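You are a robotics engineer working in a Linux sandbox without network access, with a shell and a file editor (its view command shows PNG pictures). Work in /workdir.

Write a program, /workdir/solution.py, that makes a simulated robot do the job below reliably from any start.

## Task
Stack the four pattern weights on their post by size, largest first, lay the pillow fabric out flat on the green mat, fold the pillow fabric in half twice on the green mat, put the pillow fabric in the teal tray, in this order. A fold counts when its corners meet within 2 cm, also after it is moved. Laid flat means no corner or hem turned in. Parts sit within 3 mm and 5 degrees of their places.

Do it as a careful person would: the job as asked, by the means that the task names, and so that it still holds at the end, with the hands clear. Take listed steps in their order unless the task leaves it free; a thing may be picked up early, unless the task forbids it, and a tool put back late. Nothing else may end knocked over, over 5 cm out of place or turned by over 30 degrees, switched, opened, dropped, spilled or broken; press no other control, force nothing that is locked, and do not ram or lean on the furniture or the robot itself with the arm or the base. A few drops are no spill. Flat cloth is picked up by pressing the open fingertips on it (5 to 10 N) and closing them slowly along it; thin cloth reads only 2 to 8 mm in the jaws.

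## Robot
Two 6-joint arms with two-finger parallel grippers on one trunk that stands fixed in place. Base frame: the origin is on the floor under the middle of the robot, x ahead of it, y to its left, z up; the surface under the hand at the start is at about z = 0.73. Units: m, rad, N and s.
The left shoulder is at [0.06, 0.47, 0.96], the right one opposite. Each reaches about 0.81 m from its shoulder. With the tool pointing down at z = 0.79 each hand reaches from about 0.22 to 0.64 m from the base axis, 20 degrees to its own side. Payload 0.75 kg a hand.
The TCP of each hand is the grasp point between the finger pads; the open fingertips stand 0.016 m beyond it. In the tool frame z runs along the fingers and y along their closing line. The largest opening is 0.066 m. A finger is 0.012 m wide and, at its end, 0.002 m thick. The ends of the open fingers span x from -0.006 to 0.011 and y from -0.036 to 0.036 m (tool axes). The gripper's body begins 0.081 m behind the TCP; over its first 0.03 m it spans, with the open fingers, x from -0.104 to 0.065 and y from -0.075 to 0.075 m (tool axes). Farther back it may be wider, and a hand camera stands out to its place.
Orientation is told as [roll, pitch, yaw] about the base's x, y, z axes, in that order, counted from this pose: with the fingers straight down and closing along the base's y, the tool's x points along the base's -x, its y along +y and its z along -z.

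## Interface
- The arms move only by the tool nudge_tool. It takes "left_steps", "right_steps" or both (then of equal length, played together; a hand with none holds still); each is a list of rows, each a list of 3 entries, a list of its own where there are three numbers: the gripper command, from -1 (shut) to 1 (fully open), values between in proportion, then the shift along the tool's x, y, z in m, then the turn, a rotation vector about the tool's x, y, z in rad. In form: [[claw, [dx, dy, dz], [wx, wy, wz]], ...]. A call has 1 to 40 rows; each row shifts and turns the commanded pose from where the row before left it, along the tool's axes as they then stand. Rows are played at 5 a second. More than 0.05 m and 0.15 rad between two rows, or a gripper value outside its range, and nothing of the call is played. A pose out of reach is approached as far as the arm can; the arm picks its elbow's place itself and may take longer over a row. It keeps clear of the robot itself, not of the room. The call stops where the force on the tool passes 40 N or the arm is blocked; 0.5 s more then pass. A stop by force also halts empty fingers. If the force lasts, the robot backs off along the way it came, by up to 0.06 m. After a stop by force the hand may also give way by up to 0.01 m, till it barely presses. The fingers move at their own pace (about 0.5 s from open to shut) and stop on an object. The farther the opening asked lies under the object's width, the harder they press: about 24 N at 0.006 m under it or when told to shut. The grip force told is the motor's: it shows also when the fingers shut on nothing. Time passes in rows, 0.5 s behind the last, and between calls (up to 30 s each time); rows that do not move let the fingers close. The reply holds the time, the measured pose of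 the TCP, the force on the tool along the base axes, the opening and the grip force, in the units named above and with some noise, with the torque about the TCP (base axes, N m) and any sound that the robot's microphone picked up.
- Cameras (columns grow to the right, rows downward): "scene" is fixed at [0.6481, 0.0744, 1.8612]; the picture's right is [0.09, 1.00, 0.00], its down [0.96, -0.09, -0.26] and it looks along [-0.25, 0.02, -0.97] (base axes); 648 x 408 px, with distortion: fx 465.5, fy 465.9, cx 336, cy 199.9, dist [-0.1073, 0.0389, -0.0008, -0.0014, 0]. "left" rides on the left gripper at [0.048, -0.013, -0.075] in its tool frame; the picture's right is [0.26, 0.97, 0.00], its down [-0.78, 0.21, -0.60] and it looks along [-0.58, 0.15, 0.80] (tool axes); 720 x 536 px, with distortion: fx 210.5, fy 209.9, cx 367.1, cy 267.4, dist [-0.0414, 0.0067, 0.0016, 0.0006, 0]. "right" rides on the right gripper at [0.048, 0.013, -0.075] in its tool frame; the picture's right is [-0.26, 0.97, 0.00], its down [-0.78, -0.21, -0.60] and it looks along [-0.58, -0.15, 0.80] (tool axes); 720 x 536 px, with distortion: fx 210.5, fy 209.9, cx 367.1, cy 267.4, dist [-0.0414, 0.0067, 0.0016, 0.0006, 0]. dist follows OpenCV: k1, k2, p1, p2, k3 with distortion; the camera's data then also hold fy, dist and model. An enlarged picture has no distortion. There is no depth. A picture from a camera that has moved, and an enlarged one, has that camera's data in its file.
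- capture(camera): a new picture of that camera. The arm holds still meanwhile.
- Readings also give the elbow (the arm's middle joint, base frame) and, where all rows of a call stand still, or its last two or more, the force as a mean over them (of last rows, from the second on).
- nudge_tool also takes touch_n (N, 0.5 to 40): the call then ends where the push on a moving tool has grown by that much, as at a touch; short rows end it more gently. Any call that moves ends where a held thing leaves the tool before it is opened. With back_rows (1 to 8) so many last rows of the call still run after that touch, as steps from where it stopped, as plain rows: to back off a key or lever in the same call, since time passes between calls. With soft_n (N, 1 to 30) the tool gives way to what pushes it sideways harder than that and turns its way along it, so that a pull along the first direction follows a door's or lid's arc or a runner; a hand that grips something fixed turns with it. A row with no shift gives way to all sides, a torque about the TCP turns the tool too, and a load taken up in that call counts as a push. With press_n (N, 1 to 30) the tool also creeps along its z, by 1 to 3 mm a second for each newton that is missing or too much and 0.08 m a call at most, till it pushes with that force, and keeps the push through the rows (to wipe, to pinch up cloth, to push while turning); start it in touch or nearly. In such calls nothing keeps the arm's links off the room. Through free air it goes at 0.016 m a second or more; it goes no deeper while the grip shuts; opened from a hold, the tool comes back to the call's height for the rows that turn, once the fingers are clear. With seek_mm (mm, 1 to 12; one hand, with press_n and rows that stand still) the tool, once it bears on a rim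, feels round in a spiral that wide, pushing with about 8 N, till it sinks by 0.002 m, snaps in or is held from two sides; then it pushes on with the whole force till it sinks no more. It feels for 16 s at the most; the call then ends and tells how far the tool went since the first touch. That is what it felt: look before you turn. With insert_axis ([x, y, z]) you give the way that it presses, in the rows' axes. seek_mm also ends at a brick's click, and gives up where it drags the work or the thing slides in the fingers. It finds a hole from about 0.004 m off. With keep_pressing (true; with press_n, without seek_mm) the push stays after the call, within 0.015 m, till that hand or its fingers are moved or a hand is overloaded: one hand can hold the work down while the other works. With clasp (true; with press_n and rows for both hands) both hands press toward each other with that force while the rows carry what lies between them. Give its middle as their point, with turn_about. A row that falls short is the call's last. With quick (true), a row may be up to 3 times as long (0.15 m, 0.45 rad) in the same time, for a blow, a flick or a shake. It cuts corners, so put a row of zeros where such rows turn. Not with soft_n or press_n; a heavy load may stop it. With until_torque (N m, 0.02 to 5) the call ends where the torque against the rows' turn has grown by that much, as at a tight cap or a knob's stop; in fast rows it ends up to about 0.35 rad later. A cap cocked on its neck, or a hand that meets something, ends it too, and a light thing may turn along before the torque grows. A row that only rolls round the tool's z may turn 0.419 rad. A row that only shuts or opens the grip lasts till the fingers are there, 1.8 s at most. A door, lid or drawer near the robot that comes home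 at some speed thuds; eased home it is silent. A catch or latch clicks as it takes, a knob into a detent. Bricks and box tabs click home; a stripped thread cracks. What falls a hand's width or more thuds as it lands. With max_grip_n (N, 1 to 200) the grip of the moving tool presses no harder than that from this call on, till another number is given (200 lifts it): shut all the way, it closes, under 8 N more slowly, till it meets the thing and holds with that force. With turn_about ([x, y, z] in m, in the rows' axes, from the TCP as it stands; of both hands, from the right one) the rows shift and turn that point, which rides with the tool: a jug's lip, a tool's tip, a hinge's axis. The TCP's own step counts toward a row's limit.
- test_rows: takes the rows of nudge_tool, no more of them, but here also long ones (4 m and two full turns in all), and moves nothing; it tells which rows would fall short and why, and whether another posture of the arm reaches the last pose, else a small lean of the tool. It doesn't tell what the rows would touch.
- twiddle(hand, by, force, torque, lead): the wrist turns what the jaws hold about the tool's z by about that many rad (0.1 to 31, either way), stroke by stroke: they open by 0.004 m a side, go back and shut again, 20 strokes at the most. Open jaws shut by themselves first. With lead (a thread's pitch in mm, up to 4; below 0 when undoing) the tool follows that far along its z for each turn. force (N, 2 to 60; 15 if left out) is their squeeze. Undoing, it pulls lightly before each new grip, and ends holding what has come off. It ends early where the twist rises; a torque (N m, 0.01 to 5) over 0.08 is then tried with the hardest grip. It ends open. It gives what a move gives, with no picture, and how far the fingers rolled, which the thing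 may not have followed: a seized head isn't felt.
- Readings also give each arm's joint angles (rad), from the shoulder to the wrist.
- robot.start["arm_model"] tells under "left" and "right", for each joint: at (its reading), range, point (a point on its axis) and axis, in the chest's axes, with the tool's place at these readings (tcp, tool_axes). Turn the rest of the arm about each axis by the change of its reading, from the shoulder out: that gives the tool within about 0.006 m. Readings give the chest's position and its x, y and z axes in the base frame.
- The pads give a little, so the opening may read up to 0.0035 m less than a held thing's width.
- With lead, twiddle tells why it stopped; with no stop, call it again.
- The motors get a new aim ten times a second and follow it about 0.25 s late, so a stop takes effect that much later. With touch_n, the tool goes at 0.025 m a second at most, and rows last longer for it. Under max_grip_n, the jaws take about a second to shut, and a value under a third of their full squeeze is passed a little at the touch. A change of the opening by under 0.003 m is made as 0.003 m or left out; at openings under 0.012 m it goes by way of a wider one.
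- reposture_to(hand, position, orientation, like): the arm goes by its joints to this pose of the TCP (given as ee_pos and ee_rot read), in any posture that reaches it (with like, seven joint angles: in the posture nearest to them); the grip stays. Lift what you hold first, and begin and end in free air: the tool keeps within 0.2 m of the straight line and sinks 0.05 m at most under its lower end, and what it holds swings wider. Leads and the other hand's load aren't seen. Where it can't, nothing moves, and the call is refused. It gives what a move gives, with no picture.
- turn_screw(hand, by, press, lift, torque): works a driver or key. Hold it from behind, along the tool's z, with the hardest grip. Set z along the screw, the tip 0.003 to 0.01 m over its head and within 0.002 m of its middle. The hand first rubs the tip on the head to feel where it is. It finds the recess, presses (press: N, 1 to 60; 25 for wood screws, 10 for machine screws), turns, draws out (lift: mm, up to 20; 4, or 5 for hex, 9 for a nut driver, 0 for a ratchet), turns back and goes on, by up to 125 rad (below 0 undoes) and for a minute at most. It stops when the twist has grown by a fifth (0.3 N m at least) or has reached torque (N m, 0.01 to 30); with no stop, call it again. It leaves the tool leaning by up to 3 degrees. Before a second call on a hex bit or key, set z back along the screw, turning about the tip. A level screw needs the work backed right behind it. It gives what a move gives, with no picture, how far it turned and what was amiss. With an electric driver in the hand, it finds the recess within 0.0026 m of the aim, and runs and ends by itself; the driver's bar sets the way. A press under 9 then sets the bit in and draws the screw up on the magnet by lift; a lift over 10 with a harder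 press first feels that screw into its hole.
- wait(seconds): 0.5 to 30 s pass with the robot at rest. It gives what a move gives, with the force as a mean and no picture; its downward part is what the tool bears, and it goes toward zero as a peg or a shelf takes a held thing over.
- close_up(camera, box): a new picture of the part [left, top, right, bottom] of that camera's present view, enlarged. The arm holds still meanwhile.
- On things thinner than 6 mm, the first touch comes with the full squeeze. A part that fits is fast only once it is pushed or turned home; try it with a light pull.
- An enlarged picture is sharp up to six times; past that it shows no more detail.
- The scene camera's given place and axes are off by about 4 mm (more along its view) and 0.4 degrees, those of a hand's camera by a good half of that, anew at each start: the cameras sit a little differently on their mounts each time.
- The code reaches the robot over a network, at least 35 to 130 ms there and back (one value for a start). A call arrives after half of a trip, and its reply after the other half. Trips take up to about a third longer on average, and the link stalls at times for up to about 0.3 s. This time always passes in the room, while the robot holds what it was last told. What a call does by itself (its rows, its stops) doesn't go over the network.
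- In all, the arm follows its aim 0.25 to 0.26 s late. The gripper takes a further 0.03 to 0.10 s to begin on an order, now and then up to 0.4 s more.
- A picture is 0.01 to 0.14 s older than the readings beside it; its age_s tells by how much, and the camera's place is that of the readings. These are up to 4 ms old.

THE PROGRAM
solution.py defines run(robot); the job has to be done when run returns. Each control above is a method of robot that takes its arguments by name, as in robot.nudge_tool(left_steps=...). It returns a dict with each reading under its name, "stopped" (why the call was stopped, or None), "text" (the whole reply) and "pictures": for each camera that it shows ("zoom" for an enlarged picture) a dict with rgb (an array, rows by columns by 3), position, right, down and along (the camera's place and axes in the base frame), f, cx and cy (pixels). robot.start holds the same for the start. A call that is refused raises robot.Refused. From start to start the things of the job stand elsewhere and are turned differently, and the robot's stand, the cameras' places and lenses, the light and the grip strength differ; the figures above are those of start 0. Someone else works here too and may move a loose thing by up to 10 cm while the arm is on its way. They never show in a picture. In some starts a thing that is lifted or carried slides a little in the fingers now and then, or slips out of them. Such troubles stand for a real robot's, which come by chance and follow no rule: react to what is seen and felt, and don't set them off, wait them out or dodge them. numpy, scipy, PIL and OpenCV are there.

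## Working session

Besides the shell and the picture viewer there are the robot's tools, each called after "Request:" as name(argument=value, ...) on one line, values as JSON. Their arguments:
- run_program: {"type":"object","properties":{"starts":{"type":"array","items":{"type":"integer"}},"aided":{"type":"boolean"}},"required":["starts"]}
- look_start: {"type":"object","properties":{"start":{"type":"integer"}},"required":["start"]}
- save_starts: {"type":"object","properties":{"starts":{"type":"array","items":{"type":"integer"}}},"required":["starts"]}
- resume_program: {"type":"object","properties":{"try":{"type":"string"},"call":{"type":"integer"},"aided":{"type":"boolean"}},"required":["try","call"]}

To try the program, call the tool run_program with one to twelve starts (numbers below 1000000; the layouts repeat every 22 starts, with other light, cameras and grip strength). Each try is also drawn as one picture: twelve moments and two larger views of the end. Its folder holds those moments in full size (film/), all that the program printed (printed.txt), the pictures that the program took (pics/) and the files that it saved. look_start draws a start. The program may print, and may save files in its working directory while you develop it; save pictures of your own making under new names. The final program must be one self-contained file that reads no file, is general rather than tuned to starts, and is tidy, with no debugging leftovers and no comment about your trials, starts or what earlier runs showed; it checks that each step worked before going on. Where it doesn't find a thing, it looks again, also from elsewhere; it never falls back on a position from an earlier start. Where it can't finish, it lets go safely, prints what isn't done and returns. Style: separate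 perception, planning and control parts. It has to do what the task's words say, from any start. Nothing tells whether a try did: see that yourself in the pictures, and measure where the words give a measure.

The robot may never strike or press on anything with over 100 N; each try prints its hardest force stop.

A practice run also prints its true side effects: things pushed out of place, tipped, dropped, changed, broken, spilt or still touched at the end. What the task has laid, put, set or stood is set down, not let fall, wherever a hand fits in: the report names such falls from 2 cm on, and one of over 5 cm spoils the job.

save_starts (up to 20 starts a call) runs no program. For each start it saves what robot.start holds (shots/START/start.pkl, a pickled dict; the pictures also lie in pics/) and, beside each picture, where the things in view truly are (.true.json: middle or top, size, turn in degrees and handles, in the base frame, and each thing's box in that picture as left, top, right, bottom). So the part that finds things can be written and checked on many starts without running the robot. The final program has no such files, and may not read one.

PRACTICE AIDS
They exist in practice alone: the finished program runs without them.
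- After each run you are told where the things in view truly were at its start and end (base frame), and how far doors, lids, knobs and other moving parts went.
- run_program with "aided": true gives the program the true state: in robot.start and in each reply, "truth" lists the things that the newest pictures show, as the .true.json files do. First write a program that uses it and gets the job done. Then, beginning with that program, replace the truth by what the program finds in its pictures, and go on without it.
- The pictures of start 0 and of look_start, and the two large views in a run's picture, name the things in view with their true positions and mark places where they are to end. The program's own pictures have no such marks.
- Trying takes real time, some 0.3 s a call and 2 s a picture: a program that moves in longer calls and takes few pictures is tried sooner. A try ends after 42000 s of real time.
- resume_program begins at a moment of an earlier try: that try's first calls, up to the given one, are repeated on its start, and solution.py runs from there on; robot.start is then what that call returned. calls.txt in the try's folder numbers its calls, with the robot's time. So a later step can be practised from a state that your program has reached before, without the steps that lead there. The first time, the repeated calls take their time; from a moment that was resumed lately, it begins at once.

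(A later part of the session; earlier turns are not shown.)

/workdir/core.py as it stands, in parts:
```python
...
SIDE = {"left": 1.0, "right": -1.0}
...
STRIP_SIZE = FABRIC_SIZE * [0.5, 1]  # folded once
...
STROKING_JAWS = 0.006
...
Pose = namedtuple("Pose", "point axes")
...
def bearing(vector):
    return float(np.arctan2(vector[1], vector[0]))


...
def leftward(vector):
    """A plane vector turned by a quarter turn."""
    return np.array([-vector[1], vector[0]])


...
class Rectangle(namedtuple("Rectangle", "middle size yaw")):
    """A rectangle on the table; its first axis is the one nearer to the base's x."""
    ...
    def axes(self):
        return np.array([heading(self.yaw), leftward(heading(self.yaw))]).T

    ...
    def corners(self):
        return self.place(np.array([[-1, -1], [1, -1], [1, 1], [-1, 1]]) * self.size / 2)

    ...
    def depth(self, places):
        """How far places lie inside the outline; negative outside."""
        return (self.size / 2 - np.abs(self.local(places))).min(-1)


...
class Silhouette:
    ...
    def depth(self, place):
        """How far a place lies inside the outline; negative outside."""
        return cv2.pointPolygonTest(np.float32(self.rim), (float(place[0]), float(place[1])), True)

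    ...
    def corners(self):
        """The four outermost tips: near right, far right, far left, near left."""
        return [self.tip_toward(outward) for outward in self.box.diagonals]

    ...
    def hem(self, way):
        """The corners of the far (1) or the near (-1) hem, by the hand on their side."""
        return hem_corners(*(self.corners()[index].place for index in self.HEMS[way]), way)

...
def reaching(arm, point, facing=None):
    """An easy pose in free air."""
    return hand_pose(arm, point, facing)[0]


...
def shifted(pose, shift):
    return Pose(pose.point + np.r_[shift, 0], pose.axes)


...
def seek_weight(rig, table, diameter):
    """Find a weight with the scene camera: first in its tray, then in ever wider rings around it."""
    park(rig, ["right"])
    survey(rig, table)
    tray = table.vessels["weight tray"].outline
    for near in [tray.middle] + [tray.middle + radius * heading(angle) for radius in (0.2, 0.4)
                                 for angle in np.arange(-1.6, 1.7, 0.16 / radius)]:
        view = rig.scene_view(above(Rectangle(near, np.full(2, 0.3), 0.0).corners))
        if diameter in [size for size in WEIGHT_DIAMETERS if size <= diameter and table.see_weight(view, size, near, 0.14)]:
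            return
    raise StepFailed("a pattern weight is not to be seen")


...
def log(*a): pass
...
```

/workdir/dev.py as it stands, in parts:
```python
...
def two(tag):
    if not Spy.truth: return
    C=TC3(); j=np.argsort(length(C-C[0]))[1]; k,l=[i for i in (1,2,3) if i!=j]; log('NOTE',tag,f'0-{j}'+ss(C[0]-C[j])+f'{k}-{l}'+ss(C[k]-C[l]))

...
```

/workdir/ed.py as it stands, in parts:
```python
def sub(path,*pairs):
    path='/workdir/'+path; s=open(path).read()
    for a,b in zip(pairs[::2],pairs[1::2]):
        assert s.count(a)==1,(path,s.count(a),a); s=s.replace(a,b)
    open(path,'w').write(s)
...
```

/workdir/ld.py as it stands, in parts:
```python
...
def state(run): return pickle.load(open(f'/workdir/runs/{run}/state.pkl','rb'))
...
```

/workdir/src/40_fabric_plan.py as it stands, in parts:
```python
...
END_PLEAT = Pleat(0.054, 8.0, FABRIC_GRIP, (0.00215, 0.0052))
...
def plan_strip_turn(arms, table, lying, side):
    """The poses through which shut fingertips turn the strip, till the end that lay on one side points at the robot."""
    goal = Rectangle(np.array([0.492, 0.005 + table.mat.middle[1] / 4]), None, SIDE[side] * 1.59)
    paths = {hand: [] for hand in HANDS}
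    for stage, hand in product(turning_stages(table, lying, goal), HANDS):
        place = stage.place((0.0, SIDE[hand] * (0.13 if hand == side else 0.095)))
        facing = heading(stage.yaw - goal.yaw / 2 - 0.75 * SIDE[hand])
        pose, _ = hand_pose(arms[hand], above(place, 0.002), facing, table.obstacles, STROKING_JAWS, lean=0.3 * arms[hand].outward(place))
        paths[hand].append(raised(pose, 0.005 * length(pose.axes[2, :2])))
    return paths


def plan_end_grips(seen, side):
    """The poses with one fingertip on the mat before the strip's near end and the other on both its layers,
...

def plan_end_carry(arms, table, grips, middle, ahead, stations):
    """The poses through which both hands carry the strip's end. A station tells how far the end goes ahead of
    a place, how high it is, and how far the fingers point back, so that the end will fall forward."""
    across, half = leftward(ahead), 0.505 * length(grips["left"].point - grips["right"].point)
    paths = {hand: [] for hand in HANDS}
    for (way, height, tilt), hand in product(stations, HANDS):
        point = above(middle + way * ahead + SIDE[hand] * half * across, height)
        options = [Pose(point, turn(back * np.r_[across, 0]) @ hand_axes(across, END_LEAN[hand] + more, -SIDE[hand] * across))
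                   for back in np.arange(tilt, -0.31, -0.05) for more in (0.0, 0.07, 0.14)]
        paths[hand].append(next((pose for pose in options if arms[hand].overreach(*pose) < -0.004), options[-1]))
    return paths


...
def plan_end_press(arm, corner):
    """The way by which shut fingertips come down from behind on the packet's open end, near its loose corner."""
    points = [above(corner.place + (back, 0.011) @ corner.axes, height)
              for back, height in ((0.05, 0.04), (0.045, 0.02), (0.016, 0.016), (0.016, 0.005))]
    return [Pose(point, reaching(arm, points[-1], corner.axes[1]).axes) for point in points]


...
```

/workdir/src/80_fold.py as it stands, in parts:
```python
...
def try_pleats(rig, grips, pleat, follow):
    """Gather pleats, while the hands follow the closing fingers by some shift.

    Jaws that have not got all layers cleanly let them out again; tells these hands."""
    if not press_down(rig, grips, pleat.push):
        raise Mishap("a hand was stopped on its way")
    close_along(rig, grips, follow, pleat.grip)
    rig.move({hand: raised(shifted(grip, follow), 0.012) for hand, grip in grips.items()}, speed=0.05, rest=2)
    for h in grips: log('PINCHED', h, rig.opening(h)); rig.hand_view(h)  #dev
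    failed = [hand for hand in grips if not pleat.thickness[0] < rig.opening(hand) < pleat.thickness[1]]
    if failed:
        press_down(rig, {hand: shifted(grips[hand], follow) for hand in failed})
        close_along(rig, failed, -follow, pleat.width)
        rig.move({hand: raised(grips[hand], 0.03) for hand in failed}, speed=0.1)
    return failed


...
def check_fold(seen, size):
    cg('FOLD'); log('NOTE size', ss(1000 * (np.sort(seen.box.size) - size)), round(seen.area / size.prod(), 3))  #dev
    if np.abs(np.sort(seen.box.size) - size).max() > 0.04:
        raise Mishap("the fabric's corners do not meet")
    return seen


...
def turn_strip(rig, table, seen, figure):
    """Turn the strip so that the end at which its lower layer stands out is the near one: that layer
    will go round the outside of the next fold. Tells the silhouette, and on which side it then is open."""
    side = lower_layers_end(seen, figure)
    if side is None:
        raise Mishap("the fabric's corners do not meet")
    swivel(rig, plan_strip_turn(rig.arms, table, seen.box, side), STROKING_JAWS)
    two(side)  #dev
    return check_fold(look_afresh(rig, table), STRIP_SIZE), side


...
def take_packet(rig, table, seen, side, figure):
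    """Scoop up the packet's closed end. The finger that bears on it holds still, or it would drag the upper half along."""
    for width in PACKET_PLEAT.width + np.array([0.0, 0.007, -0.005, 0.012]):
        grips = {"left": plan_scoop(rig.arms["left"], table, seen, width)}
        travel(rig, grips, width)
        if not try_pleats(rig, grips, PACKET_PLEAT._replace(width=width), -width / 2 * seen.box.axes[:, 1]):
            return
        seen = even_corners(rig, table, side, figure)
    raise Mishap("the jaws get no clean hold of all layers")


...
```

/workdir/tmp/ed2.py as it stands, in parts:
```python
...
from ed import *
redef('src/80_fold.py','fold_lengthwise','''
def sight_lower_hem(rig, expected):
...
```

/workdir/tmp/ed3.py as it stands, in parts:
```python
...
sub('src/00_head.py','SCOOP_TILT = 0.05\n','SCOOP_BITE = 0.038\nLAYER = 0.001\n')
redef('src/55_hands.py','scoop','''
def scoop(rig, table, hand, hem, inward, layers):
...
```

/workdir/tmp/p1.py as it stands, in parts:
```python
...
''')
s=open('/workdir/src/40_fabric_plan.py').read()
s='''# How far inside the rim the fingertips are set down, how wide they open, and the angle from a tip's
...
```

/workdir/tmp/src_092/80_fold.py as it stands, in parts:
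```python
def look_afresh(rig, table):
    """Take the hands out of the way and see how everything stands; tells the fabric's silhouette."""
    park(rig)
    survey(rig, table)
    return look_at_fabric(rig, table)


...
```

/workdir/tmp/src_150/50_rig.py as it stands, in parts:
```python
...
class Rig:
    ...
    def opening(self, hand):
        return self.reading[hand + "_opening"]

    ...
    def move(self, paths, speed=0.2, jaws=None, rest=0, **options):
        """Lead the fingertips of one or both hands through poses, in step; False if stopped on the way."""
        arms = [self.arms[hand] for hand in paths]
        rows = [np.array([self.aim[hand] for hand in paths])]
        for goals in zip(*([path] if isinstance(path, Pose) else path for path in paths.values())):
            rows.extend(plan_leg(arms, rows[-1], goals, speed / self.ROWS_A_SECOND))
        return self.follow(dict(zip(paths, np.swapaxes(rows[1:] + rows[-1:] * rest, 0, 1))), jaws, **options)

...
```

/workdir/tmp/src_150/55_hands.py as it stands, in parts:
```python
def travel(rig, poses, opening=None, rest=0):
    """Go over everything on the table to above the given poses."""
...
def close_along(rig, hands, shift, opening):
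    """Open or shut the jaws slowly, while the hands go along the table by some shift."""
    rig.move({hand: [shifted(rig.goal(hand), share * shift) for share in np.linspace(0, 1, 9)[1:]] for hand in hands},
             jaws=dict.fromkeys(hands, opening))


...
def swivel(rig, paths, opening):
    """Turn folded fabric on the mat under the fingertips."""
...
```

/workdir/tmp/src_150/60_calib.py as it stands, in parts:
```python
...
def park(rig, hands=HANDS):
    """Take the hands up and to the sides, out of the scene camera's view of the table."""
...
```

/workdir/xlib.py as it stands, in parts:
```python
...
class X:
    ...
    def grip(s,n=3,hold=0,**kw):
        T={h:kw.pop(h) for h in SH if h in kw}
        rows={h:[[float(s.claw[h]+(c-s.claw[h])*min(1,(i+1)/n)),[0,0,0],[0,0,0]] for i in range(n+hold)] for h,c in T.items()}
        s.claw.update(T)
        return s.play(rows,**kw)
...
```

```bash
cd /workdir && cat e74.py; cat tmp/q.py; cat tmp/t3.py; cat tmp/hv.py; cat tmp/nf.sh; grep -n "STOP\|PINCHED" runs/151_start63/log.txt | head -30; sed -n 140,156p runs/151_start63/calls.txt | cut -c1-400
```

```text
def s1(rig,table,seen): seen,KEEP['side']=turn_strip(rig,table,seen,FIG); return seen
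STAGES=[fold_lengthwise,s1,lambda r,t,s:fold_crosswise(r,t,s,KEEP['side']),turn_packet,lambda r,t,s:even_corners(r,t,s,KEEP['side'],FIG),lambda r,t,s:put_in_tray(r,t,KEEP['side'],FIG)]
def main(robot):
    rig,table=resumed(robot); P.update(V.get('P',{})); log('NOTE',str(V).replace("'",'').replace(' ','')); seen=look_afresh(rig,table); KEEP.update({'side':'right',**V.get('keep',{})})
    for k in range(V.get('from',0),V.get('to',6)):
        seen=STAGES[k](rig,table,seen); log('NOTE at',Spy.n)
import pickle,numpy as np,sys
np.set_printoptions(precision=2,suppress=True,linewidth=200)
S=pickle.load(open(f'/workdir/runs/{sys.argv[1]}/state.pkl','rb')); a,b=map(int,sys.argv[2].split('-')); last=None
for n in sorted(S['states']):
    if a<=n<=b:
        d=pickle.loads(S['states'][n]); s=' '.join(f"{np.array(d['reading'][h+'_joint angles'])[4:]}{np.array(d['reading'][h+'_ee_pos'])}" for h in ('left','right'))
        if s!=last: print(n,s)
        last=s
import sys; sys.path.insert(0,'/workdir')
from ld import *
# t3.py NNN cols width start:first-last ...  (zoom top views only)
ims=[];lab=[]; w=int(sys.argv[3]); reach=float(os.environ.get('R',0.3))
for a in sys.argv[4:]:
    s,rg=a.split(':'); a,b=map(int,rg.split('-')); r=f'{sys.argv[1]}_start{s}'; mat=Rectangle(*state(r)['keep']['mat'])
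    for v in views(r):
        if v.kind=='scene_view' and v.focal[0]>560 and a<=v.n<=b:
            t=TopView(v,mat.middle,reach,2*reach/w); im=t.rgb.copy(); f=v.truth.get('pillow fabric')
            if f:
                off=mat.middle-v.truth['green mat']['top'][:2]
                for k,c in enumerate(f['own_corners']):
                    c=np.array(c)+np.r_[off,0]; p=hit_level(v.pose.point,(c-v.pose.point)[None])[0]
                    q=tuple(int(x) for x in ((p-t.origin)/t.step)[::-1]); cv2.circle(im,q,3,(0,0,255),-1); cv2.putText(im,f'{k}:{1000*(c[2]-.73):.0f}',(q[0]+4,q[1]),0,0.45,(0,255,255),1,cv2.LINE_AA)
            ims.append(im[int(w*.1):int(w*.9)]); lab.append(f'{s}:{v.n}')
sheet(ims,int(sys.argv[2]),labels=lab)
import sys; sys.path.insert(0,'/workdir')
from ld import *
# hv.py NNN cols start:a-b,...  hand views (upright crop) and zoomed scene views, with true corners
ims=[];lab=[]; cols=int(sys.argv[2]); w=1920//cols; R=float(os.environ.get('R',0.13))
for a in sys.argv[3:]:
    *rr,s,ns=a.split(':'); sys.argv[1]=(rr or [sys.argv[1]])[0]; r=glob.glob(f'/workdir/runs/{sys.argv[1]}_start{s}')+glob.glob(f'/workdir/runs/{sys.argv[1]}_start{s}_*'); r=os.path.basename(r[0]); K=state(r)['keep']; V=views(r)
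    for n in ns.split(','):
        a,b=map(int,(n.split('-')*2)[:2])
        for v in V:
            if not a<=v.n<=b or (not v.hand and (v.focal[0]<560 or os.environ.get("H"))): continue
            f=v.truth.get('pillow fabric'); C=np.array(f['own_corners'])+K['off'] if f else []
            if v.hand:
                im=v.rgb.copy(); Q=[np.ravel(v.pixels(c)) for c in C]
                if np.any(v.distortion): im=im[40:340,170:570]; Q=[q-[170,40] for q in Q]
                Q=[(np.array(im.shape[1::-1])-1-q)*w/im.shape[1] for q in Q]; im=cv2.resize(im[::-1,::-1],(w,w*im.shape[0]//im.shape[1]),interpolation=cv2.INTER_CUBIC)
            else:
                mid=hit_level(v.pose.point,v.rays(np.array([v.rgb.shape[1::-1]])/2))[0]; span=min(R*2,abs(v.pose.point[2]-.73)*v.rgb.shape[0]/2/v.focal[0]*1.15)
                t=TopView(v,mid,span,2*span/w); im=t.rgb[w//8:-w//8-1,:w].copy(); Q=[((hit_level(v.pose.point,(c-v.pose.point)[None])[0]-t.origin)/t.step)[::-1]-[0,w//8] for c in C]
            for k,(q,c) in enumerate(zip(Q,C)):
                q=tuple(int(x) for x in np.clip(q,-999,9999)); cv2.circle(im,q,2,(0,0,255),-1); cv2.putText(im,f'{k}',(q[0]+3,q[1]-2),0,0.45,(0,255,255),1,cv2.LINE_AA)
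            ims.append(im); lab.append(f'{s}:{v.n} {(v.hand or " ")[0]}')
sheet(ims,cols,labels=lab)
#!/bin/bash
# fold-related notes only
for d in /workdir/runs/$1_start*; do echo "== ${d##*/}"; awk '/NOTE FLAT/{on=1} on||/MISHAP|FAILED|STOP.*force|Trace/{print} /MISHAP/{on=0}' $d/log.txt | grep -E "NOTE|PINCH|STOP|Trace|Error" | grep -vE "left the tool|NOTE P |NOTE P$" | sed -E 's/^\[([0-9]+) [0-9]+s [0-9]+r\] */\1 /; s/NOTE //; s/stopped in row [0-9]+ //; s/; the commanded.*//; s/PINCHED (.)[a-z]+ 0.00/P\1/; s/the force on the tool passed its limit at/F/; s/\(the readings.*//; s/^[0-9]+ (size|P[lr]|axis|near|end|\[|in )/\1/' | cut -c1-110 | tr '\n' '|'; echo; done
51:[44 54s 138r] PINCHED left 0.0028
56:[70 82s 276r] PINCHED right 0.0014
64:[86 111s 405r] PINCHED left 0.0047
68:[91 127s 472r] STOP stopped in row 21 (left hand): the held thing left the tool; the commanded pose is now the measured one
112:[126 174s 608r] PINCHED left 0.0017
113:[127 174s 609r] PINCHED right 0.0022
140:[150 216s 739r] STOP stopped in row 7 (left hand): the force on the tool passed its limit at 47 N (the readings are from after the stop); the commanded pose is now the measured one
141:[151 218s 752r] PINCHED left 0.0028
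142:[152 218s 755r] PINCHED right 0.0032
182:[199 288s 991r] PINCHED left 0.0037
191:[242 336s 1250r] PINCHED right 0.0022
200:[257 363s 1393r] STOP stopped in row 1 (left hand): the held thing left the tool; the commanded pose is now the measured one
201:[259 364s 1402r] PINCHED left 0.002
216:[313 431s 1681r] PINCHED right 0.0018
228:[356 491s 1923r] PINCHED left 0.0024
237:[373 521s 2070r] PINCHED left 0.0022
283:[408 576s 2270r] STOP stopped in row 7 (left hand): the held thing left the tool; the commanded pose is now the measured one
284:[410 579s 2285r] PINCHED left 0.0016
285:[411 579s 2287r] PINCHED right 0.0022
310:[435 621s 2419r] STOP None
313:[436 622s 2427r] STOP None
315:[437 623s 2431r] STOP None
317:[439 625s 2438r] STOP None
140 198.6 s nudge_tool
141 199.8 s nudge_tool
142 201.2 s nudge_tool
143 204.4 s nudge_tool
144 204.4 s capture
145 205.7 s capture
146 205.9 s close_up
147 211.6 s nudge_tool
148 212.8 s nudge_tool
149 213.7 s nudge_tool
150 215.7 s nudge_tool
151 217.7 s nudge_tool
152 217.8 s capture
153 217.9 s capture
154 221.5 s nudge_tool
155 221.6 s capture
156 221.7 s close_up
```

```bash
cd /workdir && cat > tmp/rd.py <<'E'
import pickle,numpy as np,sys
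np.set_printoptions(precision=2,suppress=True,linewidth=220)
for arg in sys.argv[1:]:
    r,rg=arg.split(':'); S=pickle.load(open(f'/workdir/runs/{r}/state.pkl','rb')); a,b=map(int,rg.split('-')); last=None; print(r)
    for n in sorted(S['states']):
        if a<=n<=b:
            d=pickle.loads(S['states'][n])['reading']; s=' | '.join(f"{np.array(d[h+'_joint angles'])[[0,1,3,4,5,6]]}{(1000*np.array(d[h+'_ee_pos'])).round().astype(int)} F{np.array(d[h+'_wrist_force']).round().astype(int)} o{1000*d[h+'_opening']:.1f}" for h in ('left','right'))
            if s!=last: print(n,s)
            last=s
E
grep -H "force on the tool" runs/151_start*/log.txt runs/150_start*/log.txt | cut -c1-150; python3 tmp/rd.py 151_start63:147-151 151_start60:149-153
```

```text
runs/151_start58/log.txt:[289 426s 1449r]    >> nudge_tool ['stopped in row 5 (right hand): the force on the tool passed its limit at 40 N (the readin
runs/151_start58/log.txt:[289 426s 1449r] STOP stopped in row 5 (right hand): the force on the tool passed its limit at 40 N (the readings are from af
runs/151_start60/log.txt:[153 222s 725r]    >> nudge_tool ['stopped in row 5 (left hand): the force on the tool passed its limit at 52 N (the readings
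runs/151_start60/log.txt:[153 222s 725r] STOP stopped in row 5 (left hand): the force on the tool passed its limit at 52 N (the readings are from afte
runs/151_start60/log.txt:[165 234s 783r]    >> nudge_tool ['stopped in row 7 (left hand): the force on the tool passed its limit at 47 N (the readings
runs/151_start60/log.txt:[165 234s 783r] STOP stopped in row 7 (left hand): the force on the tool passed its limit at 47 N (the readings are from afte
runs/151_start60/log.txt:[176 246s 837r]    >> nudge_tool ['stopped in row 8 (left hand): the force on the tool passed its limit at 49 N (the readings
runs/151_start60/log.txt:[176 246s 837r] STOP stopped in row 8 (left hand): the force on the tool passed its limit at 49 N (the readings are from afte
runs/151_start60/log.txt:[187 258s 888r]    >> nudge_tool ['stopped in row 6 (left hand): the force on the tool passed its limit at 50 N (the readings
runs/151_start60/log.txt:[187 258s 888r] STOP stopped in row 6 (left hand): the force on the tool passed its limit at 50 N (the readings are from afte
runs/151_start60/log.txt:[561 807s 3311r]    >> nudge_tool ["stopped in row 8 (left hand): the force on the tool passed its limit at 45 N (the reading
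runs/151_start60/log.txt:[561 807s 3311r] STOP stopped in row 8 (left hand): the force on the tool passed its limit at 45 N (the readings are from aft
runs/151_start61/log.txt:[476 745s 2783r]    >> nudge_tool ['stopped in row 4 (left hand): the force on the tool passed its limit at 40 N (the reading
runs/151_start61/log.txt:[476 745s 2783r] STOP stopped in row 4 (left hand): the force on the tool passed its limit at 40 N (the readings are from aft
runs/151_start62/log.txt:[650 981s 3538r]    >> nudge_tool ['stopped in row 4 (right hand): the force on the tool passed its limit at 40 N (the readin
runs/151_start62/log.txt:[650 981s 3538r] STOP stopped in row 4 (right hand): the force on the tool passed its limit at 40 N (the readings are from af
runs/151_start63/log.txt:[150 216s 739r]    >> nudge_tool ['stopped in row 7 (left hand): the force on the tool passed its limit at 47 N (the readings
runs/151_start63/log.txt:[150 216s 739r] STOP stopped in row 7 (left hand): the force on the tool passed its limit at 47 N (the readings are from afte
runs/150_start54/log.txt:[201 299s 1045r]    >> nudge_tool ['stopped in row 4 (left hand): the force on the tool passed its limit at 47 N (the reading
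runs/150_start54/log.txt:[201 299s 1045r] STOP stopped in row 4 (left hand): the force on the tool passed its limit at 47 N (the readings are from aft
151_start63
147 [1.   0.28 1.9  0.17 0.68 2.73][281  85 870] F[-1  4  1] o54.2 | [ 0.89  0.34  1.85  0.49  0.69 -1.23][302 -73 868] F[-3 -5  1] o52.3
148 [1.01 0.53 1.96 0.23 0.38 2.66][283  87 762] F[ 1 -1  3] o54.2 | [ 0.89  0.58  1.9   0.76  0.45 -1.56][302 -74 761] F[1 0 1] o52.3
149 [1.   0.56 1.95 0.24 0.36 2.65][283  88 749] F[-1  3 16] o54.5 | [ 0.89  0.61  1.89  0.79  0.44 -1.58][303 -74 750] F[ -5 -10  16] o52.8
150 [1.03 0.57 1.93 0.28 0.42 2.57][268  81 748] F[1 0 5] o12.2 | [ 0.87  0.65  1.81  0.72  0.48 -1.52][321 -64 750] F[2 2 3] o9.1
151 [0.94 0.55 1.91 0.27 0.4  2.56][310  92 759] F[-1  0 -2] o2.8 | [ 0.85  0.63  1.8   0.7   0.51 -1.51][328 -70 758] F[ 0 -1 -4] o3.2
151_start60
149 [0.97 0.32 1.84 0.16 0.75 2.88][293  90 867] F[-2  4  1] o55.0 | [ 0.88  0.35  1.83  0.49  0.67 -1.27][314 -71 869] F[-3 -4  1] o53.8
150 [0.98 0.56 1.9  0.21 0.46 2.82][293  92 756] F[-1  0  3] o55.0 | [ 0.88  0.6   1.86  0.73  0.44 -1.54][316 -71 761] F[1 0 2] o53.8
151 [0.97 0.59 1.89 0.22 0.45 2.79][294  91 747] F[-3  2 14] o55.2 | [ 0.88  0.62  1.87  0.77  0.43 -1.58][314 -73 749] F[ 3  2 10] o53.3
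152 [0.97 0.59 1.89 0.22 0.45 2.79][295  91 747] F[-6 10 26] o55.6 | [ 0.88  0.62  1.87  0.76  0.43 -1.58][314 -74 749] F[4 2 9] o53.1
153 [1.   0.59 1.88 0.25 0.49 2.74][277  85 747] F[-3  5  9] o18.5 | [ 0.87  0.64  1.83  0.72  0.44 -1.56][323 -69 750] F[3 3 2] o17.4
```

```bash
cd /workdir && R=0.33 python3 tmp/t3.py 151 4 480 63:140-143 60:142-148 67:150-165 57:140-148 62:155-161 61:150-162 64:140-175 | tail -1; grep -n "green mat" -A6 start0/pics/000_scene*.json | head -20
```

```text
(no output)
```

View /workdir/tmp/a.png

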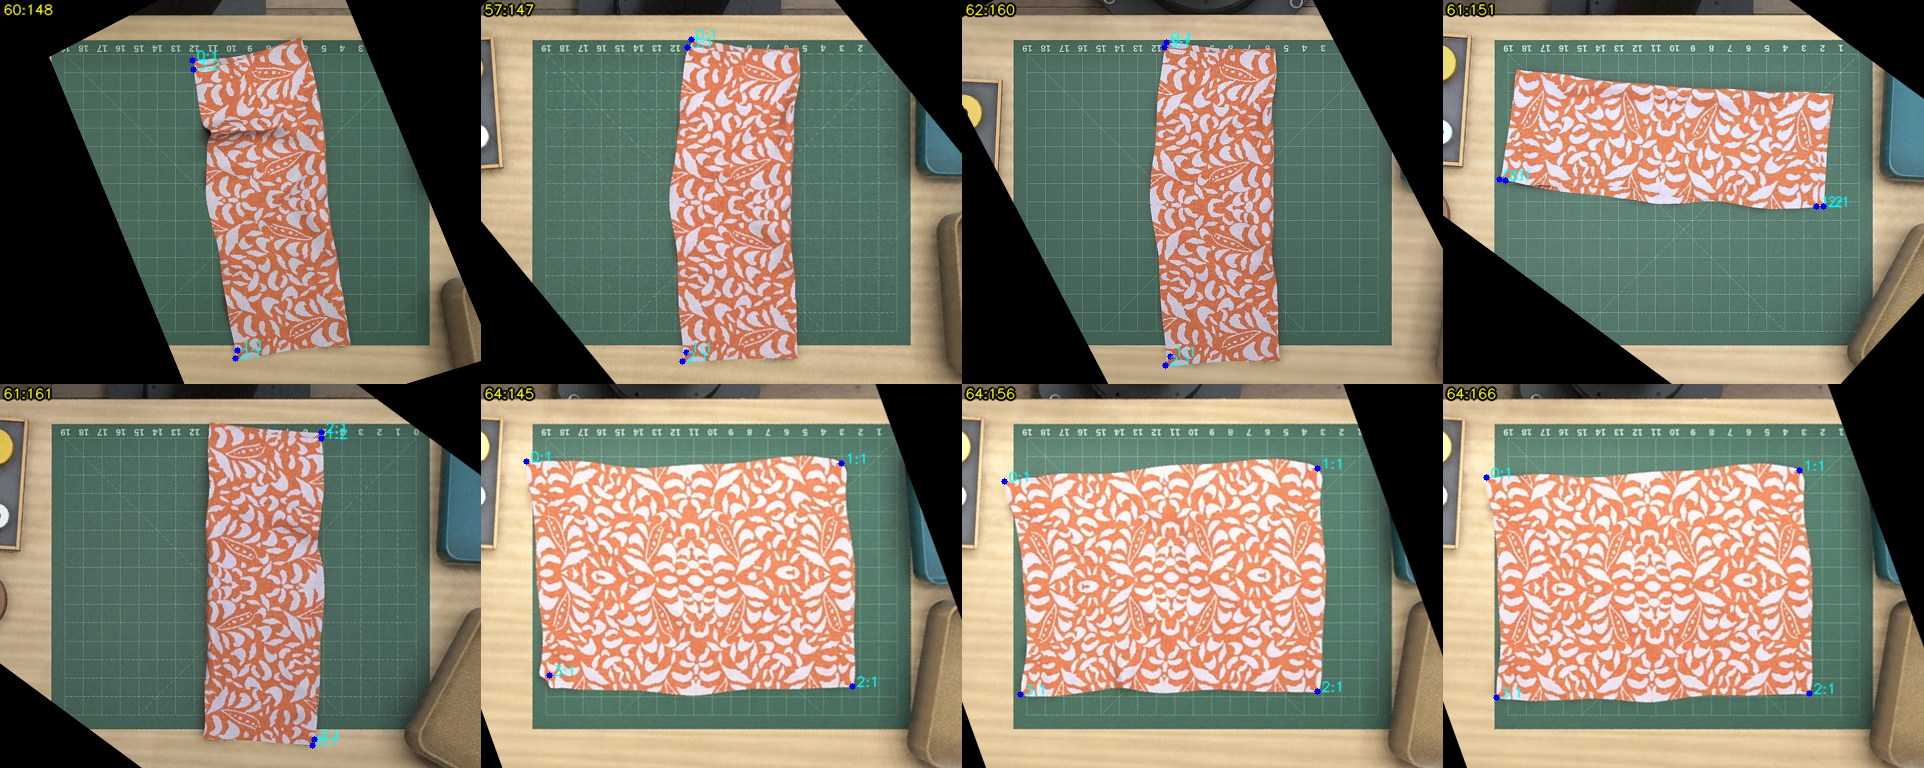

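```bash
cd /workdir && grep -n "NOTE end\|NOTE beyond" runs/151_start61/log.txt runs/151_start67/log.txt | head -8 | cut -c1-170; python3 tmp/rd.py 151_start61:172-192 151_start67:205-226 | cut -c1-190; cat src/30_arm.py | sed -n 60,140p
```

```text
runs/151_start61/log.txt:127:[151 229s 887r] NOTE ends [[0.92, 8.0, 10.0], [0.98, 18.0, 11.0]]
runs/151_start61/log.txt:149:[172 268s 1000r] NOTE end [519,1]
runs/151_start61/log.txt:163:[188 300s 1098r] NOTE beyond [[-28,7],[-28,7],[-18,2]] [[-29,6],[-19,11],[1,-2],[-19,1]]
runs/151_start61/log.txt:356:[431 674s 2475r] NOTE ends [[0.97, 8.0, 10.0], [0.97, 17.0, 10.0]]
runs/151_start67/log.txt:200:[217 312s 1039r] NOTE ends [[0.97, 18.0, 11.0], [0.98, 9.0, 10.0]]
runs/151_start67/log.txt:224:[245 362s 1218r] NOTE end [513,-10]
runs/151_start67/log.txt:238:[261 389s 1315r] NOTE beyond [[-1,2],[0,0],[2,0]] [[21,-4],[7,4],[-2,-1],[9,1]]
151_start61
172 [0.95 0.26 1.73 0.45 1.16 2.24][234  87 930] F[ 4 -5 -1] o3.6 | [ 1.01  0.23  1.81  0.59  0.92 -0.69][220 -48 933] F[ 1  2 -3] o3.8
173 [0.61 1.05 0.92 0.49 1.27 1.99][467  79 764] F[-7  5  2] o3.6 | [ 0.62  1.05  0.94  0.59  1.19 -1.08][464 -55 766] F[-8 -5  3] o3.8
175 [0.65 0.99 1.02 0.43 1.25 2.04][443  81 765] F[ 8 -7 -4] o50.4 | [ 0.64  0.97  1.1   0.61  1.12 -1.1 ][439 -57 767] F[ 9  7 -4] o49.8
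177 [0.58 0.95 0.95 0.49 1.23 1.96][490  83 811] F[ 2 -1 -3] o50.4 | [ 0.57  1.02  0.84  0.63  1.29 -1.05][489 -58 820] F[-9 -5  2] o49.8
179 [0.58 0.95 0.95 0.49 1.23 1.96][491  82 813] F[ 3 -2 -2] o50.4 | [ 1.22 -0.24  1.98  0.02  1.42  0.02][ 153 -209 1016] F[2 5 1] o49.8
180 [0.74 0.48 1.89 2.3  0.09 3.08][454  89 849] F[ 3 -3 -4] o6.5 | [ 1.22 -0.25  1.98  0.02  1.43  0.02][ 153 -210 1016] F[2 3 0] o49.8
181 [0.71 0.78 1.69 2.28 0.09 3.07][487  85 752] F[-3  3  8] o6.5 | [ 1.22 -0.25  1.99  0.02  1.43  0.02][ 153 -211 1016] F[ 2  3 -1] o49.8
182 [0.7  0.79 1.68 2.29 0.11 3.04][490  82 750] F[-3 -1 20] o5.3 | [ 1.22 -0.25  1.99  0.02  1.43  0.02][ 153 -211 1016] F[0 3 0] o49.8
183 [0.7  0.79 1.68 2.26 0.1  3.07][490  83 750] F[ 2 -4 10] o5.5 | [ 1.22 -0.25  1.99  0.02  1.43  0.02][ 153 -212 1016] F[0 2 0] o49.8
184 [0.71 0.63 1.76 2.33 0.09 3.  ][486  87 809] F[ 4 -4 -5] o6.5 | [ 1.22 -0.25  1.99  0.02  1.43  0.02][ 153 -212 1016] F[2 2 0] o49.8
185 [ 1.19 -0.76  2.89  3.    0.1   3.06][157 219 970] F[ 2 -4  1] o6.5 | [ 1.22 -0.25  1.99  0.02  1.43  0.02][ 153 -212 1016] F[1 2 0] o49.8
189 [ 1.2  -0.77  2.9   3.01  0.09  3.05][156 220 969] F[ 0 -2 -2] o6.5 | [ 1.22 -0.25  1.99  0.02  1.43  0.02][ 152 -212 1016] F[1 3 0] o49.8
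151_start67
205 [ 0.72  0.79  1.43 -0.01  0.91 -0.78][436 145 747] F[ 2  1 14] o47.7 | [ 0.56  0.77  1.48  0.01  0.93 -1.12][ 466 -215  748] F[-3 -3 13] o47.7
206 [ 0.72  0.79  1.43 -0.    0.91 -0.79][434 143 747] F[-3  2 12] o2.1 | [ 0.56  0.77  1.48  0.01  0.93 -1.12][ 466 -215  748] F[ 0 -1 12] o2.1
207 [ 0.71  0.78  1.44 -0.    0.92 -0.8 ][433 148 751] F[ 5 -5 -4] o2.1 | [ 0.56  0.75  1.49  0.01  0.94 -1.12][ 462 -218  753] F[ 5  4 -3] o1.8
210 [ 0.64  0.69  1.08 -0.28  1.09 -0.78][562 159 912] F[-5  4  0] o1.8 | [ 0.51  0.7   1.06 -0.17  1.07 -1.09][ 594 -205  909] F[-5 -2  0] o1.8
211 [ 0.93  0.6   1.81 -0.01  0.72 -0.58][313 134 749] F[ 4 -5 -2] o1.8 | [ 0.7   0.52  1.97  0.01  0.69 -0.98][ 346 -228  754] F[ 5  3 -2] o1.8
212 [ 0.95  0.59  1.84 -0.    0.71 -0.56][299 134 749] F[ 4 -5 -3] o29.7 | [ 0.72  0.5   2.02  0.02  0.67 -0.96][ 332 -228  753] F[ 4  3 -3] o29.7
213 [ 0.96  0.44  1.83 -0.01  0.87 -0.54][298 133 815] F[ 0  0 -4] o29.7 | [ 0.72  0.32  2.    0.01  0.85 -0.95][ 333 -227  822] F[ 1 -1 -4] o29.7
214 [ 1.26 -0.29  2.02  0.    1.39  0.04][ 142  212 1017] F[ 2 -4  2] o29.7 | [ 1.22 -0.28  2.01  0.01  1.44 -0.01][ 148 -220 1019] F[ 0  1 -3] o29.7
218 [ 0.9   0.52  1.51 -0.01  0.79  1.02][392  56 866] F[-3  4  1] o6.0 | [ 0.7   0.33  1.81  0.    0.73 -0.95][ 411 -175  868] F[-2 -3  1] o5.4
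219 [ 0.9   0.72  1.57 -0.02  0.55  1.03][392  58 758] F[1 0 2] o6.0 | [ 0.7   0.57  1.87  0.    0.45 -0.95][ 409 -174  760] F[1 0 2] o5.4
220 [ 0.9   0.75  1.54 -0.02  0.53  1.05][393  50 750] F[ 0  1 15] o5.7 | [ 0.7   0.6   1.86  0.    0.41 -0.95][ 410 -172  749] F[-1 -1 14] o5.1
221 [ 0.76  1.14  0.84 -0.04  0.53 -0.77][564  -4 752] F[-5  6 10] o5.4 | [1.01 0.8  1.44 0.01 0.62 1.03][352  -4 751] F[-3 -6 11] o5.4
222 [ 0.76  1.06  0.8  -0.03  0.7  -0.78][562  -3 806] F[ 0  0 -4] o6.0 | [1.01 0.7  1.39 0.01 0.8  1.02][352  -4 812] F[ 0  1 -4] o5.4
223 [ 0.77  0.75  1.4  -0.06  0.4  -0.74][504  49 808] F[ 7 -5 -2] o6.0 | [1.   0.47 1.79 0.02 0.62 1.02][310 -71 816] F[ 3  5 -2] o5.4
224 [ 1.26 -0.29  2.02 -0.    1.38  0.05][ 142  211 1015] F[ 1 -3  1] o6.0 | [ 1.22 -0.28  2.    0.01  1.44  0.  ][ 149 -219 1020] F[2 4 1] o5.4

        def misfit(scaled):
            parts = [scaled]
            for posture, seen in self.sightings:
                model = self.camera_pose(posture, scaled * self.ERROR_SIZES)
                miss = np.r_[(model.point - seen.point) / 3e-4, turn_vector(model.axes @ seen.axes.T) / 1e-3]
                parts.append(miss / (1 + miss @ miss / 25) ** 0.25)
            return np.concatenate(parts)

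        fit = least_squares(misfit, self.errors / self.ERROR_SIZES, method="lm", ftol=1e-4)
        self.errors = fit.x * self.ERROR_SIZES

    def solve(self, goal, seed, forward=None, ease=0.004, bent=True):
        """Joint angles near the seed that bring the fingertips to a pose, and how far they miss it.

        Where the wrist gets straight, a little of the hand's lean is traded for a quiet forearm (ease)
        and for a wrist that stays bent to the seed's side (bent)."""
        forward = forward or self.tip_pose
        angles, limits = np.array(seed, float), self.limits.copy()
        if bent:
            limits[int(seed[4] < 0), 4] = np.copysign(self.LEAST_WRIST_BEND, seed[4])
        weights = np.repeat([1.0, 0.1], 3)
        roll = ease * np.eye(6)[3]
        for _ in range(40):
            pose = forward(angles)
            miss = weights * np.r_[goal.point - pose.point, turn_vector(goal.axes @ pose.axes.T)]
            _, pivots, spindles = self.chain(angles)
            slopes = np.vstack([weights[:, None] * np.c_[np.cross(spindles, pose.point - pivots), spindles].T, roll])
            for _ in range(2):
                step = np.linalg.solve(slopes.T @ slopes + 1e-5 * np.eye(6), slopes.T @ np.r_[miss, -roll @ angles])
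                slopes[:, np.where(step > 0, angles >= limits[1], angles <= limits[0])] = 0
            moved = np.clip(angles + step * min(1, 0.4 / max(np.abs(step).max(), 1e-9)), *limits)
            if np.abs(moved - angles).max() < 1e-4:
                break
            angles = moved
        return angles, float(length(miss))

    def pressing(self, pose, seed, push):
        """The pose to aim at, so that the soft joints press the fingertips straight down where they stand."""
        angles = self.solve(pose, seed)[0]
        _, pivots, spindles = self.chain(angles)
        return self.tip_pose(angles - push * np.cross(spindles, pose.point - pivots)[:, 2] / self.STIFFNESS)

    def overreach(self, point, axes):
        """By how much the wrist would have to go beyond its reach."""
        lowest = self.limits[1, 1] - 0.025
        stretched = [(lowest, bend) for bend in np.linspace(1.7, 0.7, 6)] + [(lowest - k / 6, 0.7) for k in range(1, 8)]
        tips = [self.tip_pose(np.array([bearing(self.outward(point)), lift, bend, 0, 0.5, 0])) for lift, bend in stretched]
        farthest = np.array([tip.point - self.hand_length * tip.axes[:, 2] for tip in tips]) - self.shoulder
        wrist = point - self.hand_length * axes[..., 2] - self.shoulder
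        return length(wrist[..., :2]) - np.interp(wrist[..., 2], farthest[:, 2], length(farthest[:, :2]))

    def within(self, place, radius):
        """A place, drawn in toward the shoulder if it lies farther out than a radius."""
        return self.shoulder[:2] + self.outward(place) * min(radius, length(place[:2] - self.shoulder[:2]))

    def outward(self, place):
        return unit(np.asarray(place)[:2] - self.shoulder[:2])


def plan_leg(arms, angles, goals, stride):
    """Rows of joint angles that lead arms straight to their goals, in step.

    The rows lie closer together where the big joints would turn too fast to keep up with each other."""
    legs = [(arm.tip_pose(start), goal) for arm, start, goal in zip(arms, angles, goals)]
    count = max(max(length(end.point - begin.point) / stride, length(turn_vector(begin.axes.T @ end.axes)) / 0.125, 1)
                for begin, end in legs)
    rows = [angles]
    for share in np.linspace(0, 1, int(count + 1.95))[1:]:
        rows.append([arm.solve(blend(*leg, share), seed)[0] for arm, leg, seed in zip(arms, legs, rows[-1])])
    clock = np.r_[0, np.cumsum(np.maximum(np.abs(np.diff(rows, axis=0))[..., :3].max((1, 2)) / 0.14, 1))]
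    return interp1d(clock, rows, axis=0)(np.linspace(0, clock[-1], int(clock[-1] + 1.8))[1:])


def hand_axes(facing, lean=0.0, toward=None):
    """Tool axes for a hand that points down, its camera looking along `facing` and its jaws across
    that; the fingers then lean by an angle toward `toward` (by default, the way that it faces)."""
    toward = facing if toward is None else toward
    return turn(-lean * np.r_[leftward(unit(toward)), 0]) @ turn(bearing(facing) * UP) @ TOOL_DOWN
```

```bash
cd /workdir && cat src/60_calib.py; cat > tmp/flip.py <<'E'
import pickle,numpy as np,sys,glob
for r in sorted(sum((glob.glob(f'/workdir/runs/{n}_start*') for n in sys.argv[1:]),[])):
    S=pickle.load(open(f'{r}/state.pkl','rb')); out=[]; last={}
    for n in sorted(S['states']):
        d=pickle.loads(S['states'][n])['reading']
        for h in ('left','right'):
            q=d[h+'_joint angles']; f=abs(q[4])>1.7 or abs(q[6])>3.0
            if f!=last.get(h,False): out.append(f"{n}{h[0]}{'+' if f else '-'}"+(f"({q[4]:.1f},{q[5]:.1f},{q[6]:.1f})" if f else ''))
            last[h]=f
    print(r.split('/')[-1],' '.join(out))
E
python3 tmp/flip.py 150 151 | cut -c1-260
```

```text
# ============================================================================= job

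def park(rig, hands=HANDS):
    """Take the hands up and to the sides, out of the scene camera's view of the table."""
    for _ in range(3):
        paths = {}
        for hand in hands:
            arm, now = rig.arms[hand], rig.goal(hand)
            facing = heading(-SIDE[hand] * 1.2)
            end = Pose(above(arm.shoulder[:2] + 0.27 * facing, 0.27), hand_axes(facing))
            halfway = blend(now, end, 0.3)
            if rig.aim[hand][4] < 0:
                rig.move({hand: Pose(np.maximum(now.point, above(now.point, 0.16)), now.axes)})
                rig.swing(hand, end)
                halfway = end
            paths[hand] = [Pose(np.r_[halfway.point[:2], max(halfway.point[2], TABLE_Z + 0.18)], halfway.axes), end]
        if rig.move(paths, speed=0.23):
            return
    raise StepFailed("an arm is held up")


def calibrate(rig):
    """Find the mat, and correct the scene camera and both arms against its grid."""
    park(rig)
    where(rig)  #dev
    mat = find_mat(rig.scene_view())
    if mat is None:
        raise StepFailed("the green mat is not to be seen")
    for _ in range(3):
        view = rig.scene_view(above(mat.grown(0.02).corners))
        pose = camera_pose_on_mat(view, mat)
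        if pose is not None:
            pose = match_mat_outline(view, mat, pose)
            log('scene', mat, pose.point - rig.scene.pose.point, np.degrees(turn_vector(pose.axes @ rig.scene.pose.axes.T)))  #dev
            rig.scene.pose = pose
            break
    # Forward and sideways place, height, the hand's turn away from the arm's line, and its lean.
    stations = [(0.42, 0.16, 0.26, 0.2, 0.2), (0.35, 0.13, 0.06, 0.7, 0.0), (0.45, 0.13, 0.05, 1.3, 0.3),
                (0.55, 0.15, 0.10, 0.6, 0.6), (0.58, 0.24, 0.13, -0.3, 0.25), (0.50, 0.34, 0.14, -1.1, 0.0),
                (0.36, 0.34, 0.13, -1.0, 0.0), (0.33, 0.20, 0.10, -0.4, 0.3), (0.44, 0.16, 0.05, -0.9, 0.5),
                (0.36, 0.16, 0.14, 0.0, 0.1)]
    for x, y, height, twist, lean in stations:
        goals = {}
        for hand, arm in rig.arms.items():
            place = np.array([x, SIDE[hand] * y])
            outward = arm.outward(place)
            facing = heading(bearing(outward) + SIDE[hand] * twist)
            goals[hand] = Pose(above(place, height), hand_axes(facing, lean, outward))
        rig.move(goals, rest=1)
        for h in HANDS: log('lag', h, 1000 * (rig.angles(h) - rig.aim[h]), 1000 * rig.lead[h], rig.aim[h])  #dev
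        for hand, arm in rig.arms.items():
            view = rig.hand_view(hand)
            pose = camera_pose_on_mat(view, mat, far_off=not arm.sightings)
            log(hand, pose and ((1000 * (pose.point - view.pose.point)).round(1), np.degrees(turn_vector(pose.axes @ view.pose.axes.T)).round(2)))  #dev
            if pose is not None:
                arm.calibrate(rig.angles(hand), pose)
    if min(len(arm.sightings) for arm in rig.arms.values()) < 4:
        raise StepFailed("the hands' cameras cannot make out the mat's grid")
    KEEP['mat'] = tuple(mat); KEEP['off'] = np.r_[mat.middle - Spy.truth['green mat']['top'][:2], 0] if Spy.truth else np.zeros(3)  #dev
    return mat


150_start45 
150_start46 84l+(1.0,0.5,-3.0) 85l-
150_start47 
150_start48 
150_start49 
150_start50 
150_start51 
150_start52 
150_start53 
150_start54 
150_start55 
150_start56 
151_start57 
151_start58 516l+(2.3,0.1,3.0) 627l- 806l+(2.5,0.1,3.0)
151_start59 620l+(2.4,0.1,3.0)
151_start60 391l+(-3.0,-0.9,3.0) 395l- 557l+(0.1,0.7,3.0) 561l- 562l+(0.1,0.5,3.0) 573l- 578l+(0.1,0.4,3.0) 583l- 588l+(0.1,0.4,3.0) 593l- 594l+(0.1,0.5,3.0) 596l- 598l+(0.1,0.4,3.0) 603l- 608l+(0.1,0.4,3.0) 610l- 672l+(-3.0,-0.9,2.9) 676l- 744l+(-2.6,-0.6,2.7
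151_start61 180l+(2.3,0.1,3.1) 236l-
151_start62 
151_start63 433l+(0.1,0.7,3.0)
151_start64 571l+(2.4,0.1,3.0) 961l- 963l+(2.1,0.1,3.0)
151_start65 851l+(2.5,0.1,3.0) 941l- 1098l+(2.4,0.1,3.0)
151_start66 755l+(2.4,0.1,3.0)
151_start67 
151_start68 
```

```bash
cd /workdir && cp -r src tmp/src_151 && cat > tmp/ed1.py <<'E'
from ed import *
P='src/40_fabric_plan.py'; F='src/80_fold.py'; H='src/55_hands.py'; C='src/60_calib.py'
sub(P,'''    """The poses through which shut fingertips turn the strip, till the end that lay on one side points at the robot."""
    goal = Rectangle(np.array([0.492, 0.005 + table.mat.middle[1] / 4]), None, SIDE[side] * 1.59)
''','''    """The poses through which shut fingertips turn the strip, till the end that lay on one side points at the robot.

    That end is to lie well on the mat, or well before it where the arms do not reach so far."""
    edge = table.mat.corners[:, 0].min()
    end = edge + (0.026 if edge < 0.28 else -0.06)
    goal = Rectangle(np.array([end + STRIP_SIZE[1] / 2, 0.005 + table.mat.middle[1] / 4]), None, SIDE[side] * 1.59)
''','(0.13 if hand == side else 0.095)','(0.14 if hand == side else 0.08)',
'''    return [Pose(point, reaching(arm, points[-1], corner.axes[1]).axes) for point in points]''',
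'''    return [Pose(point, reaching(arm, points[-1], -leftward(corner.axes[0])).axes) for point in points]''',
'''def plan_end_carry(''','''def end_lies_ready(table, seen, side):
    """Whether the strip points at the robot, and no finger that gathers its end will run against the mat's edge."""
    grips, ahead = plan_end_grips(seen, side)
    depths = [table.mat.depth(grip.point[:2] + np.outer((-0.5, 0.5), END_PLEAT.width * ahead)) for grip in grips.values()]
    return abs(bearing(ahead)) < 0.14 and all(rear > 0.004 or front < 0.0 for rear, front in depths)


def plan_end_carry(''')
sub(F,'''    swivel(rig, plan_strip_turn(rig.arms, table, seen.box, side), STROKING_JAWS)
    two(side)  #dev
    return check_fold(look_afresh(rig, table), STRIP_SIZE), side
''','''    lying = seen.box
    for _ in range(3):
        swivel(rig, plan_strip_turn(rig.arms, table, lying, side), STROKING_JAWS)
        two(side)  #dev
        seen = check_fold(look_afresh(rig, table), STRIP_SIZE)
        log('NOTE strip', [round(1000 * table.mat.depth(c.place)) for c in seen.hem(-1).values()], round(bearing(plan_end_grips(seen, side)[1]), 2), round(seen.box.yaw, 2))  #dev
        if end_lies_ready(table, seen, side):
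            break
        lying = Rectangle(seen.box.middle, STRIP_SIZE, seen.box.yaw + SIDE[side] * np.pi / 2)
    return seen, side
''','''    close_along(rig, grips, follow, pleat.grip)
''','''    closed = close_along(rig, grips, follow, pleat.grip)
''','if not pleat.thickness[0] < rig.opening(hand) < pleat.thickness[1]]','if not (closed and pleat.thickness[0] < rig.opening(hand) < pleat.thickness[1])]',
'''        travel(rig, grips, width)
''','''        park(rig, ["right"])
        travel(rig, grips, width)
''')
sub(H,'''    """Open or shut the jaws slowly, while the hands go along the table by some shift."""
    rig.move({hand: [shifted(rig.goal(hand), share * shift) for share in np.linspace(0, 1, 9)[1:]] for hand in hands},
             jaws=dict.fromkeys(hands, opening))''','''    """Open or shut the jaws slowly, while the hands go along the table by some shift; False if they are stopped."""
    return rig.move({hand: [shifted(rig.goal(hand), share * shift) for share in np.linspace(0, 1, 9)[1:]] for hand in hands},
                    jaws=dict.fromkeys(hands, opening))''')
sub(C,"if rig.aim[hand][4] < 0:","if rig.aim[hand][4] < 0 or abs(rig.aim[hand][3]) > 1.7:  # the wrist is bent back or turned over")
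E
python3 tmp/ed1.py && python3 - <<'E'
import glob,json,numpy as np
out=[]
for f in sorted(glob.glob('/workdir/shots/*/pics/*scene*.true.json')):
    d=json.load(open(f)); 
    d=d if isinstance(d,dict) else {t['name']:t for t in d}
    if 'green mat' in d: m=d['green mat']; out.append((round(m['top'][0],3),round(m['top'][2],4),m.get('turn_deg',m.get('yaw_deg'))))
    elif not out: print(str(d)[:600]); break
print(sorted(set(out)))
E
grep -n "def floor_at" -A10 src/15_things.py; grep -n "def swing" -A4 src/50_rig.py
```

```text
{'time_s': 0.0, 'things': [{'name': 'weight post', 'centre': [0.554, -0.252, 0.772], 'size': [0.09, 0.09, 0.084], 'yaw': 93.0, 'tilt': 0, 'foot_top_z': [0.73, 0.814], 'box': [179, 273, 218, 312]}, {'name': 'large pattern weight', 'centre': [0.424, -0.294, 0.744], 'size': [0.058, 0.058, 0.014], 'yaw': -69.0, 'tilt': 0, 'foot_top_z': [0.737, 0.751], 'box': [167, 228, 192, 253]}, {'name': 'medium pattern weight', 'centre': [0.313, -0.263, 0.744], 'size': [0.05, 0.05, 0.014], 'yaw': -69.0, 'tilt': 0, 'foot_top_z': [0.737, 0.751], 'box': [181, 186, 202, 206]}, {'name': 'small pattern weight', 'cent
[]
98:    def floor_at(self, place):
99-        name = self.vessel_at(place)
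100-        return VESSELS[name].floor if name else 0.0
101-
102-    def see_post(self, view):
103-        near, spread = (self.mat.middle, 0.55) if self.post is None else (self.post, 0.2)
104-        seen = find_post(view, near, spread, 0.002)
105-        self.post = self.post if seen is None else seen
106-
107-    def see_vessel(self, view, name, near, spread=0.12):
108-        kind = VESSELS[name]
112:    def swing(self, hand, pose):
113-        """Go to a pose in free air by the joints: rows cannot lead the wrist through its straight posture."""
114-        if not self.anchor(hand, self.arms[hand].solve(pose, self.aim[hand] * [1, 1, 1, 0, 1, 0], bent=False)[0]):
115-            raise Mishap("an arm cannot take its posture")
116-
```

```bash
cd /workdir && python3 - <<'E'
import glob,json,numpy as np
out=[]
for f in sorted(glob.glob('/workdir/shots/*/pics/*scene*.true.json')):
    d={t['name']:t for t in json.load(open(f))['things']}
    m=d['green mat']; out.append((m['top'][0],m['top'][2],m['size'][-1],m['yaw']))
print(sorted(set(out))); print(m)
E
sed -n 1,30p src/15_things.py
```

```text
[(0.475, 0.73, 0.42, 90.0), (0.525, 0.73, 0.42, 90.0)]
{'name': 'green mat', 'top': [0.475, -0.025, 0.73], 'size': [0.52, 0.42], 'yaw': 90.0}
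class EdgeMap(TopView):
    """A map in which outlines are sought: each place tells how clearly, and which way, an edge runs there."""

    def __init__(self, view, middle, spread, size, step, height):
        super().__init__(view, middle, spread + size / 2 + 4 * step, step, height)
        light = np.log(cv2.GaussianBlur(np.float32(self.rgb), (0, 0), 1.2) + 25)
        along_x, along_y = np.gradient(light, axis=(0, 1))
        doubled = ((along_x + 1j * along_y) ** 2).sum(-1)
        self.edges = doubled / (np.abs(doubled) + 0.04 * np.sqrt(np.abs(doubled)) + 1e-4)
        self.ignore(self.rgb.max(-1) == 0)
        self.sought = length(self.places - np.asarray(middle)[:2]) <= spread

    def ignore(self, mask):
        self.edges[ndimage.binary_dilation(mask, iterations=4)] = 0

    def match(self, outline, normals):
        """The place about which an outline fits best, and how well, from 0 to 1."""
        cells = np.round(outline / self.step).astype(int)
        half = np.abs(cells).max()
        stencil = np.zeros((2 * half + 1, 2 * half + 1), complex)
        np.add.at(stencil, tuple((cells + half).T), np.exp(2j * normals) / len(normals))
        scores = sum(cv2.filter2D(np.float32(part(self.edges)), -1, np.float32(part(stencil)))
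                     for part in (np.real, np.imag))
        best = np.unravel_index(np.argmax(scores * self.sought), scores.shape)
        around = tuple(slice(max(index - 2, 0), index + 3) for index in best)
        weights = np.maximum(scores[around] - 0.9 * scores[best], 1e-9)
        return np.average(self.places[around].reshape(-1, 2), axis=0, weights=weights.ravel()), float(scores[best])


def find_disc(view, near, spread, diameters, height, step=0.001):
```

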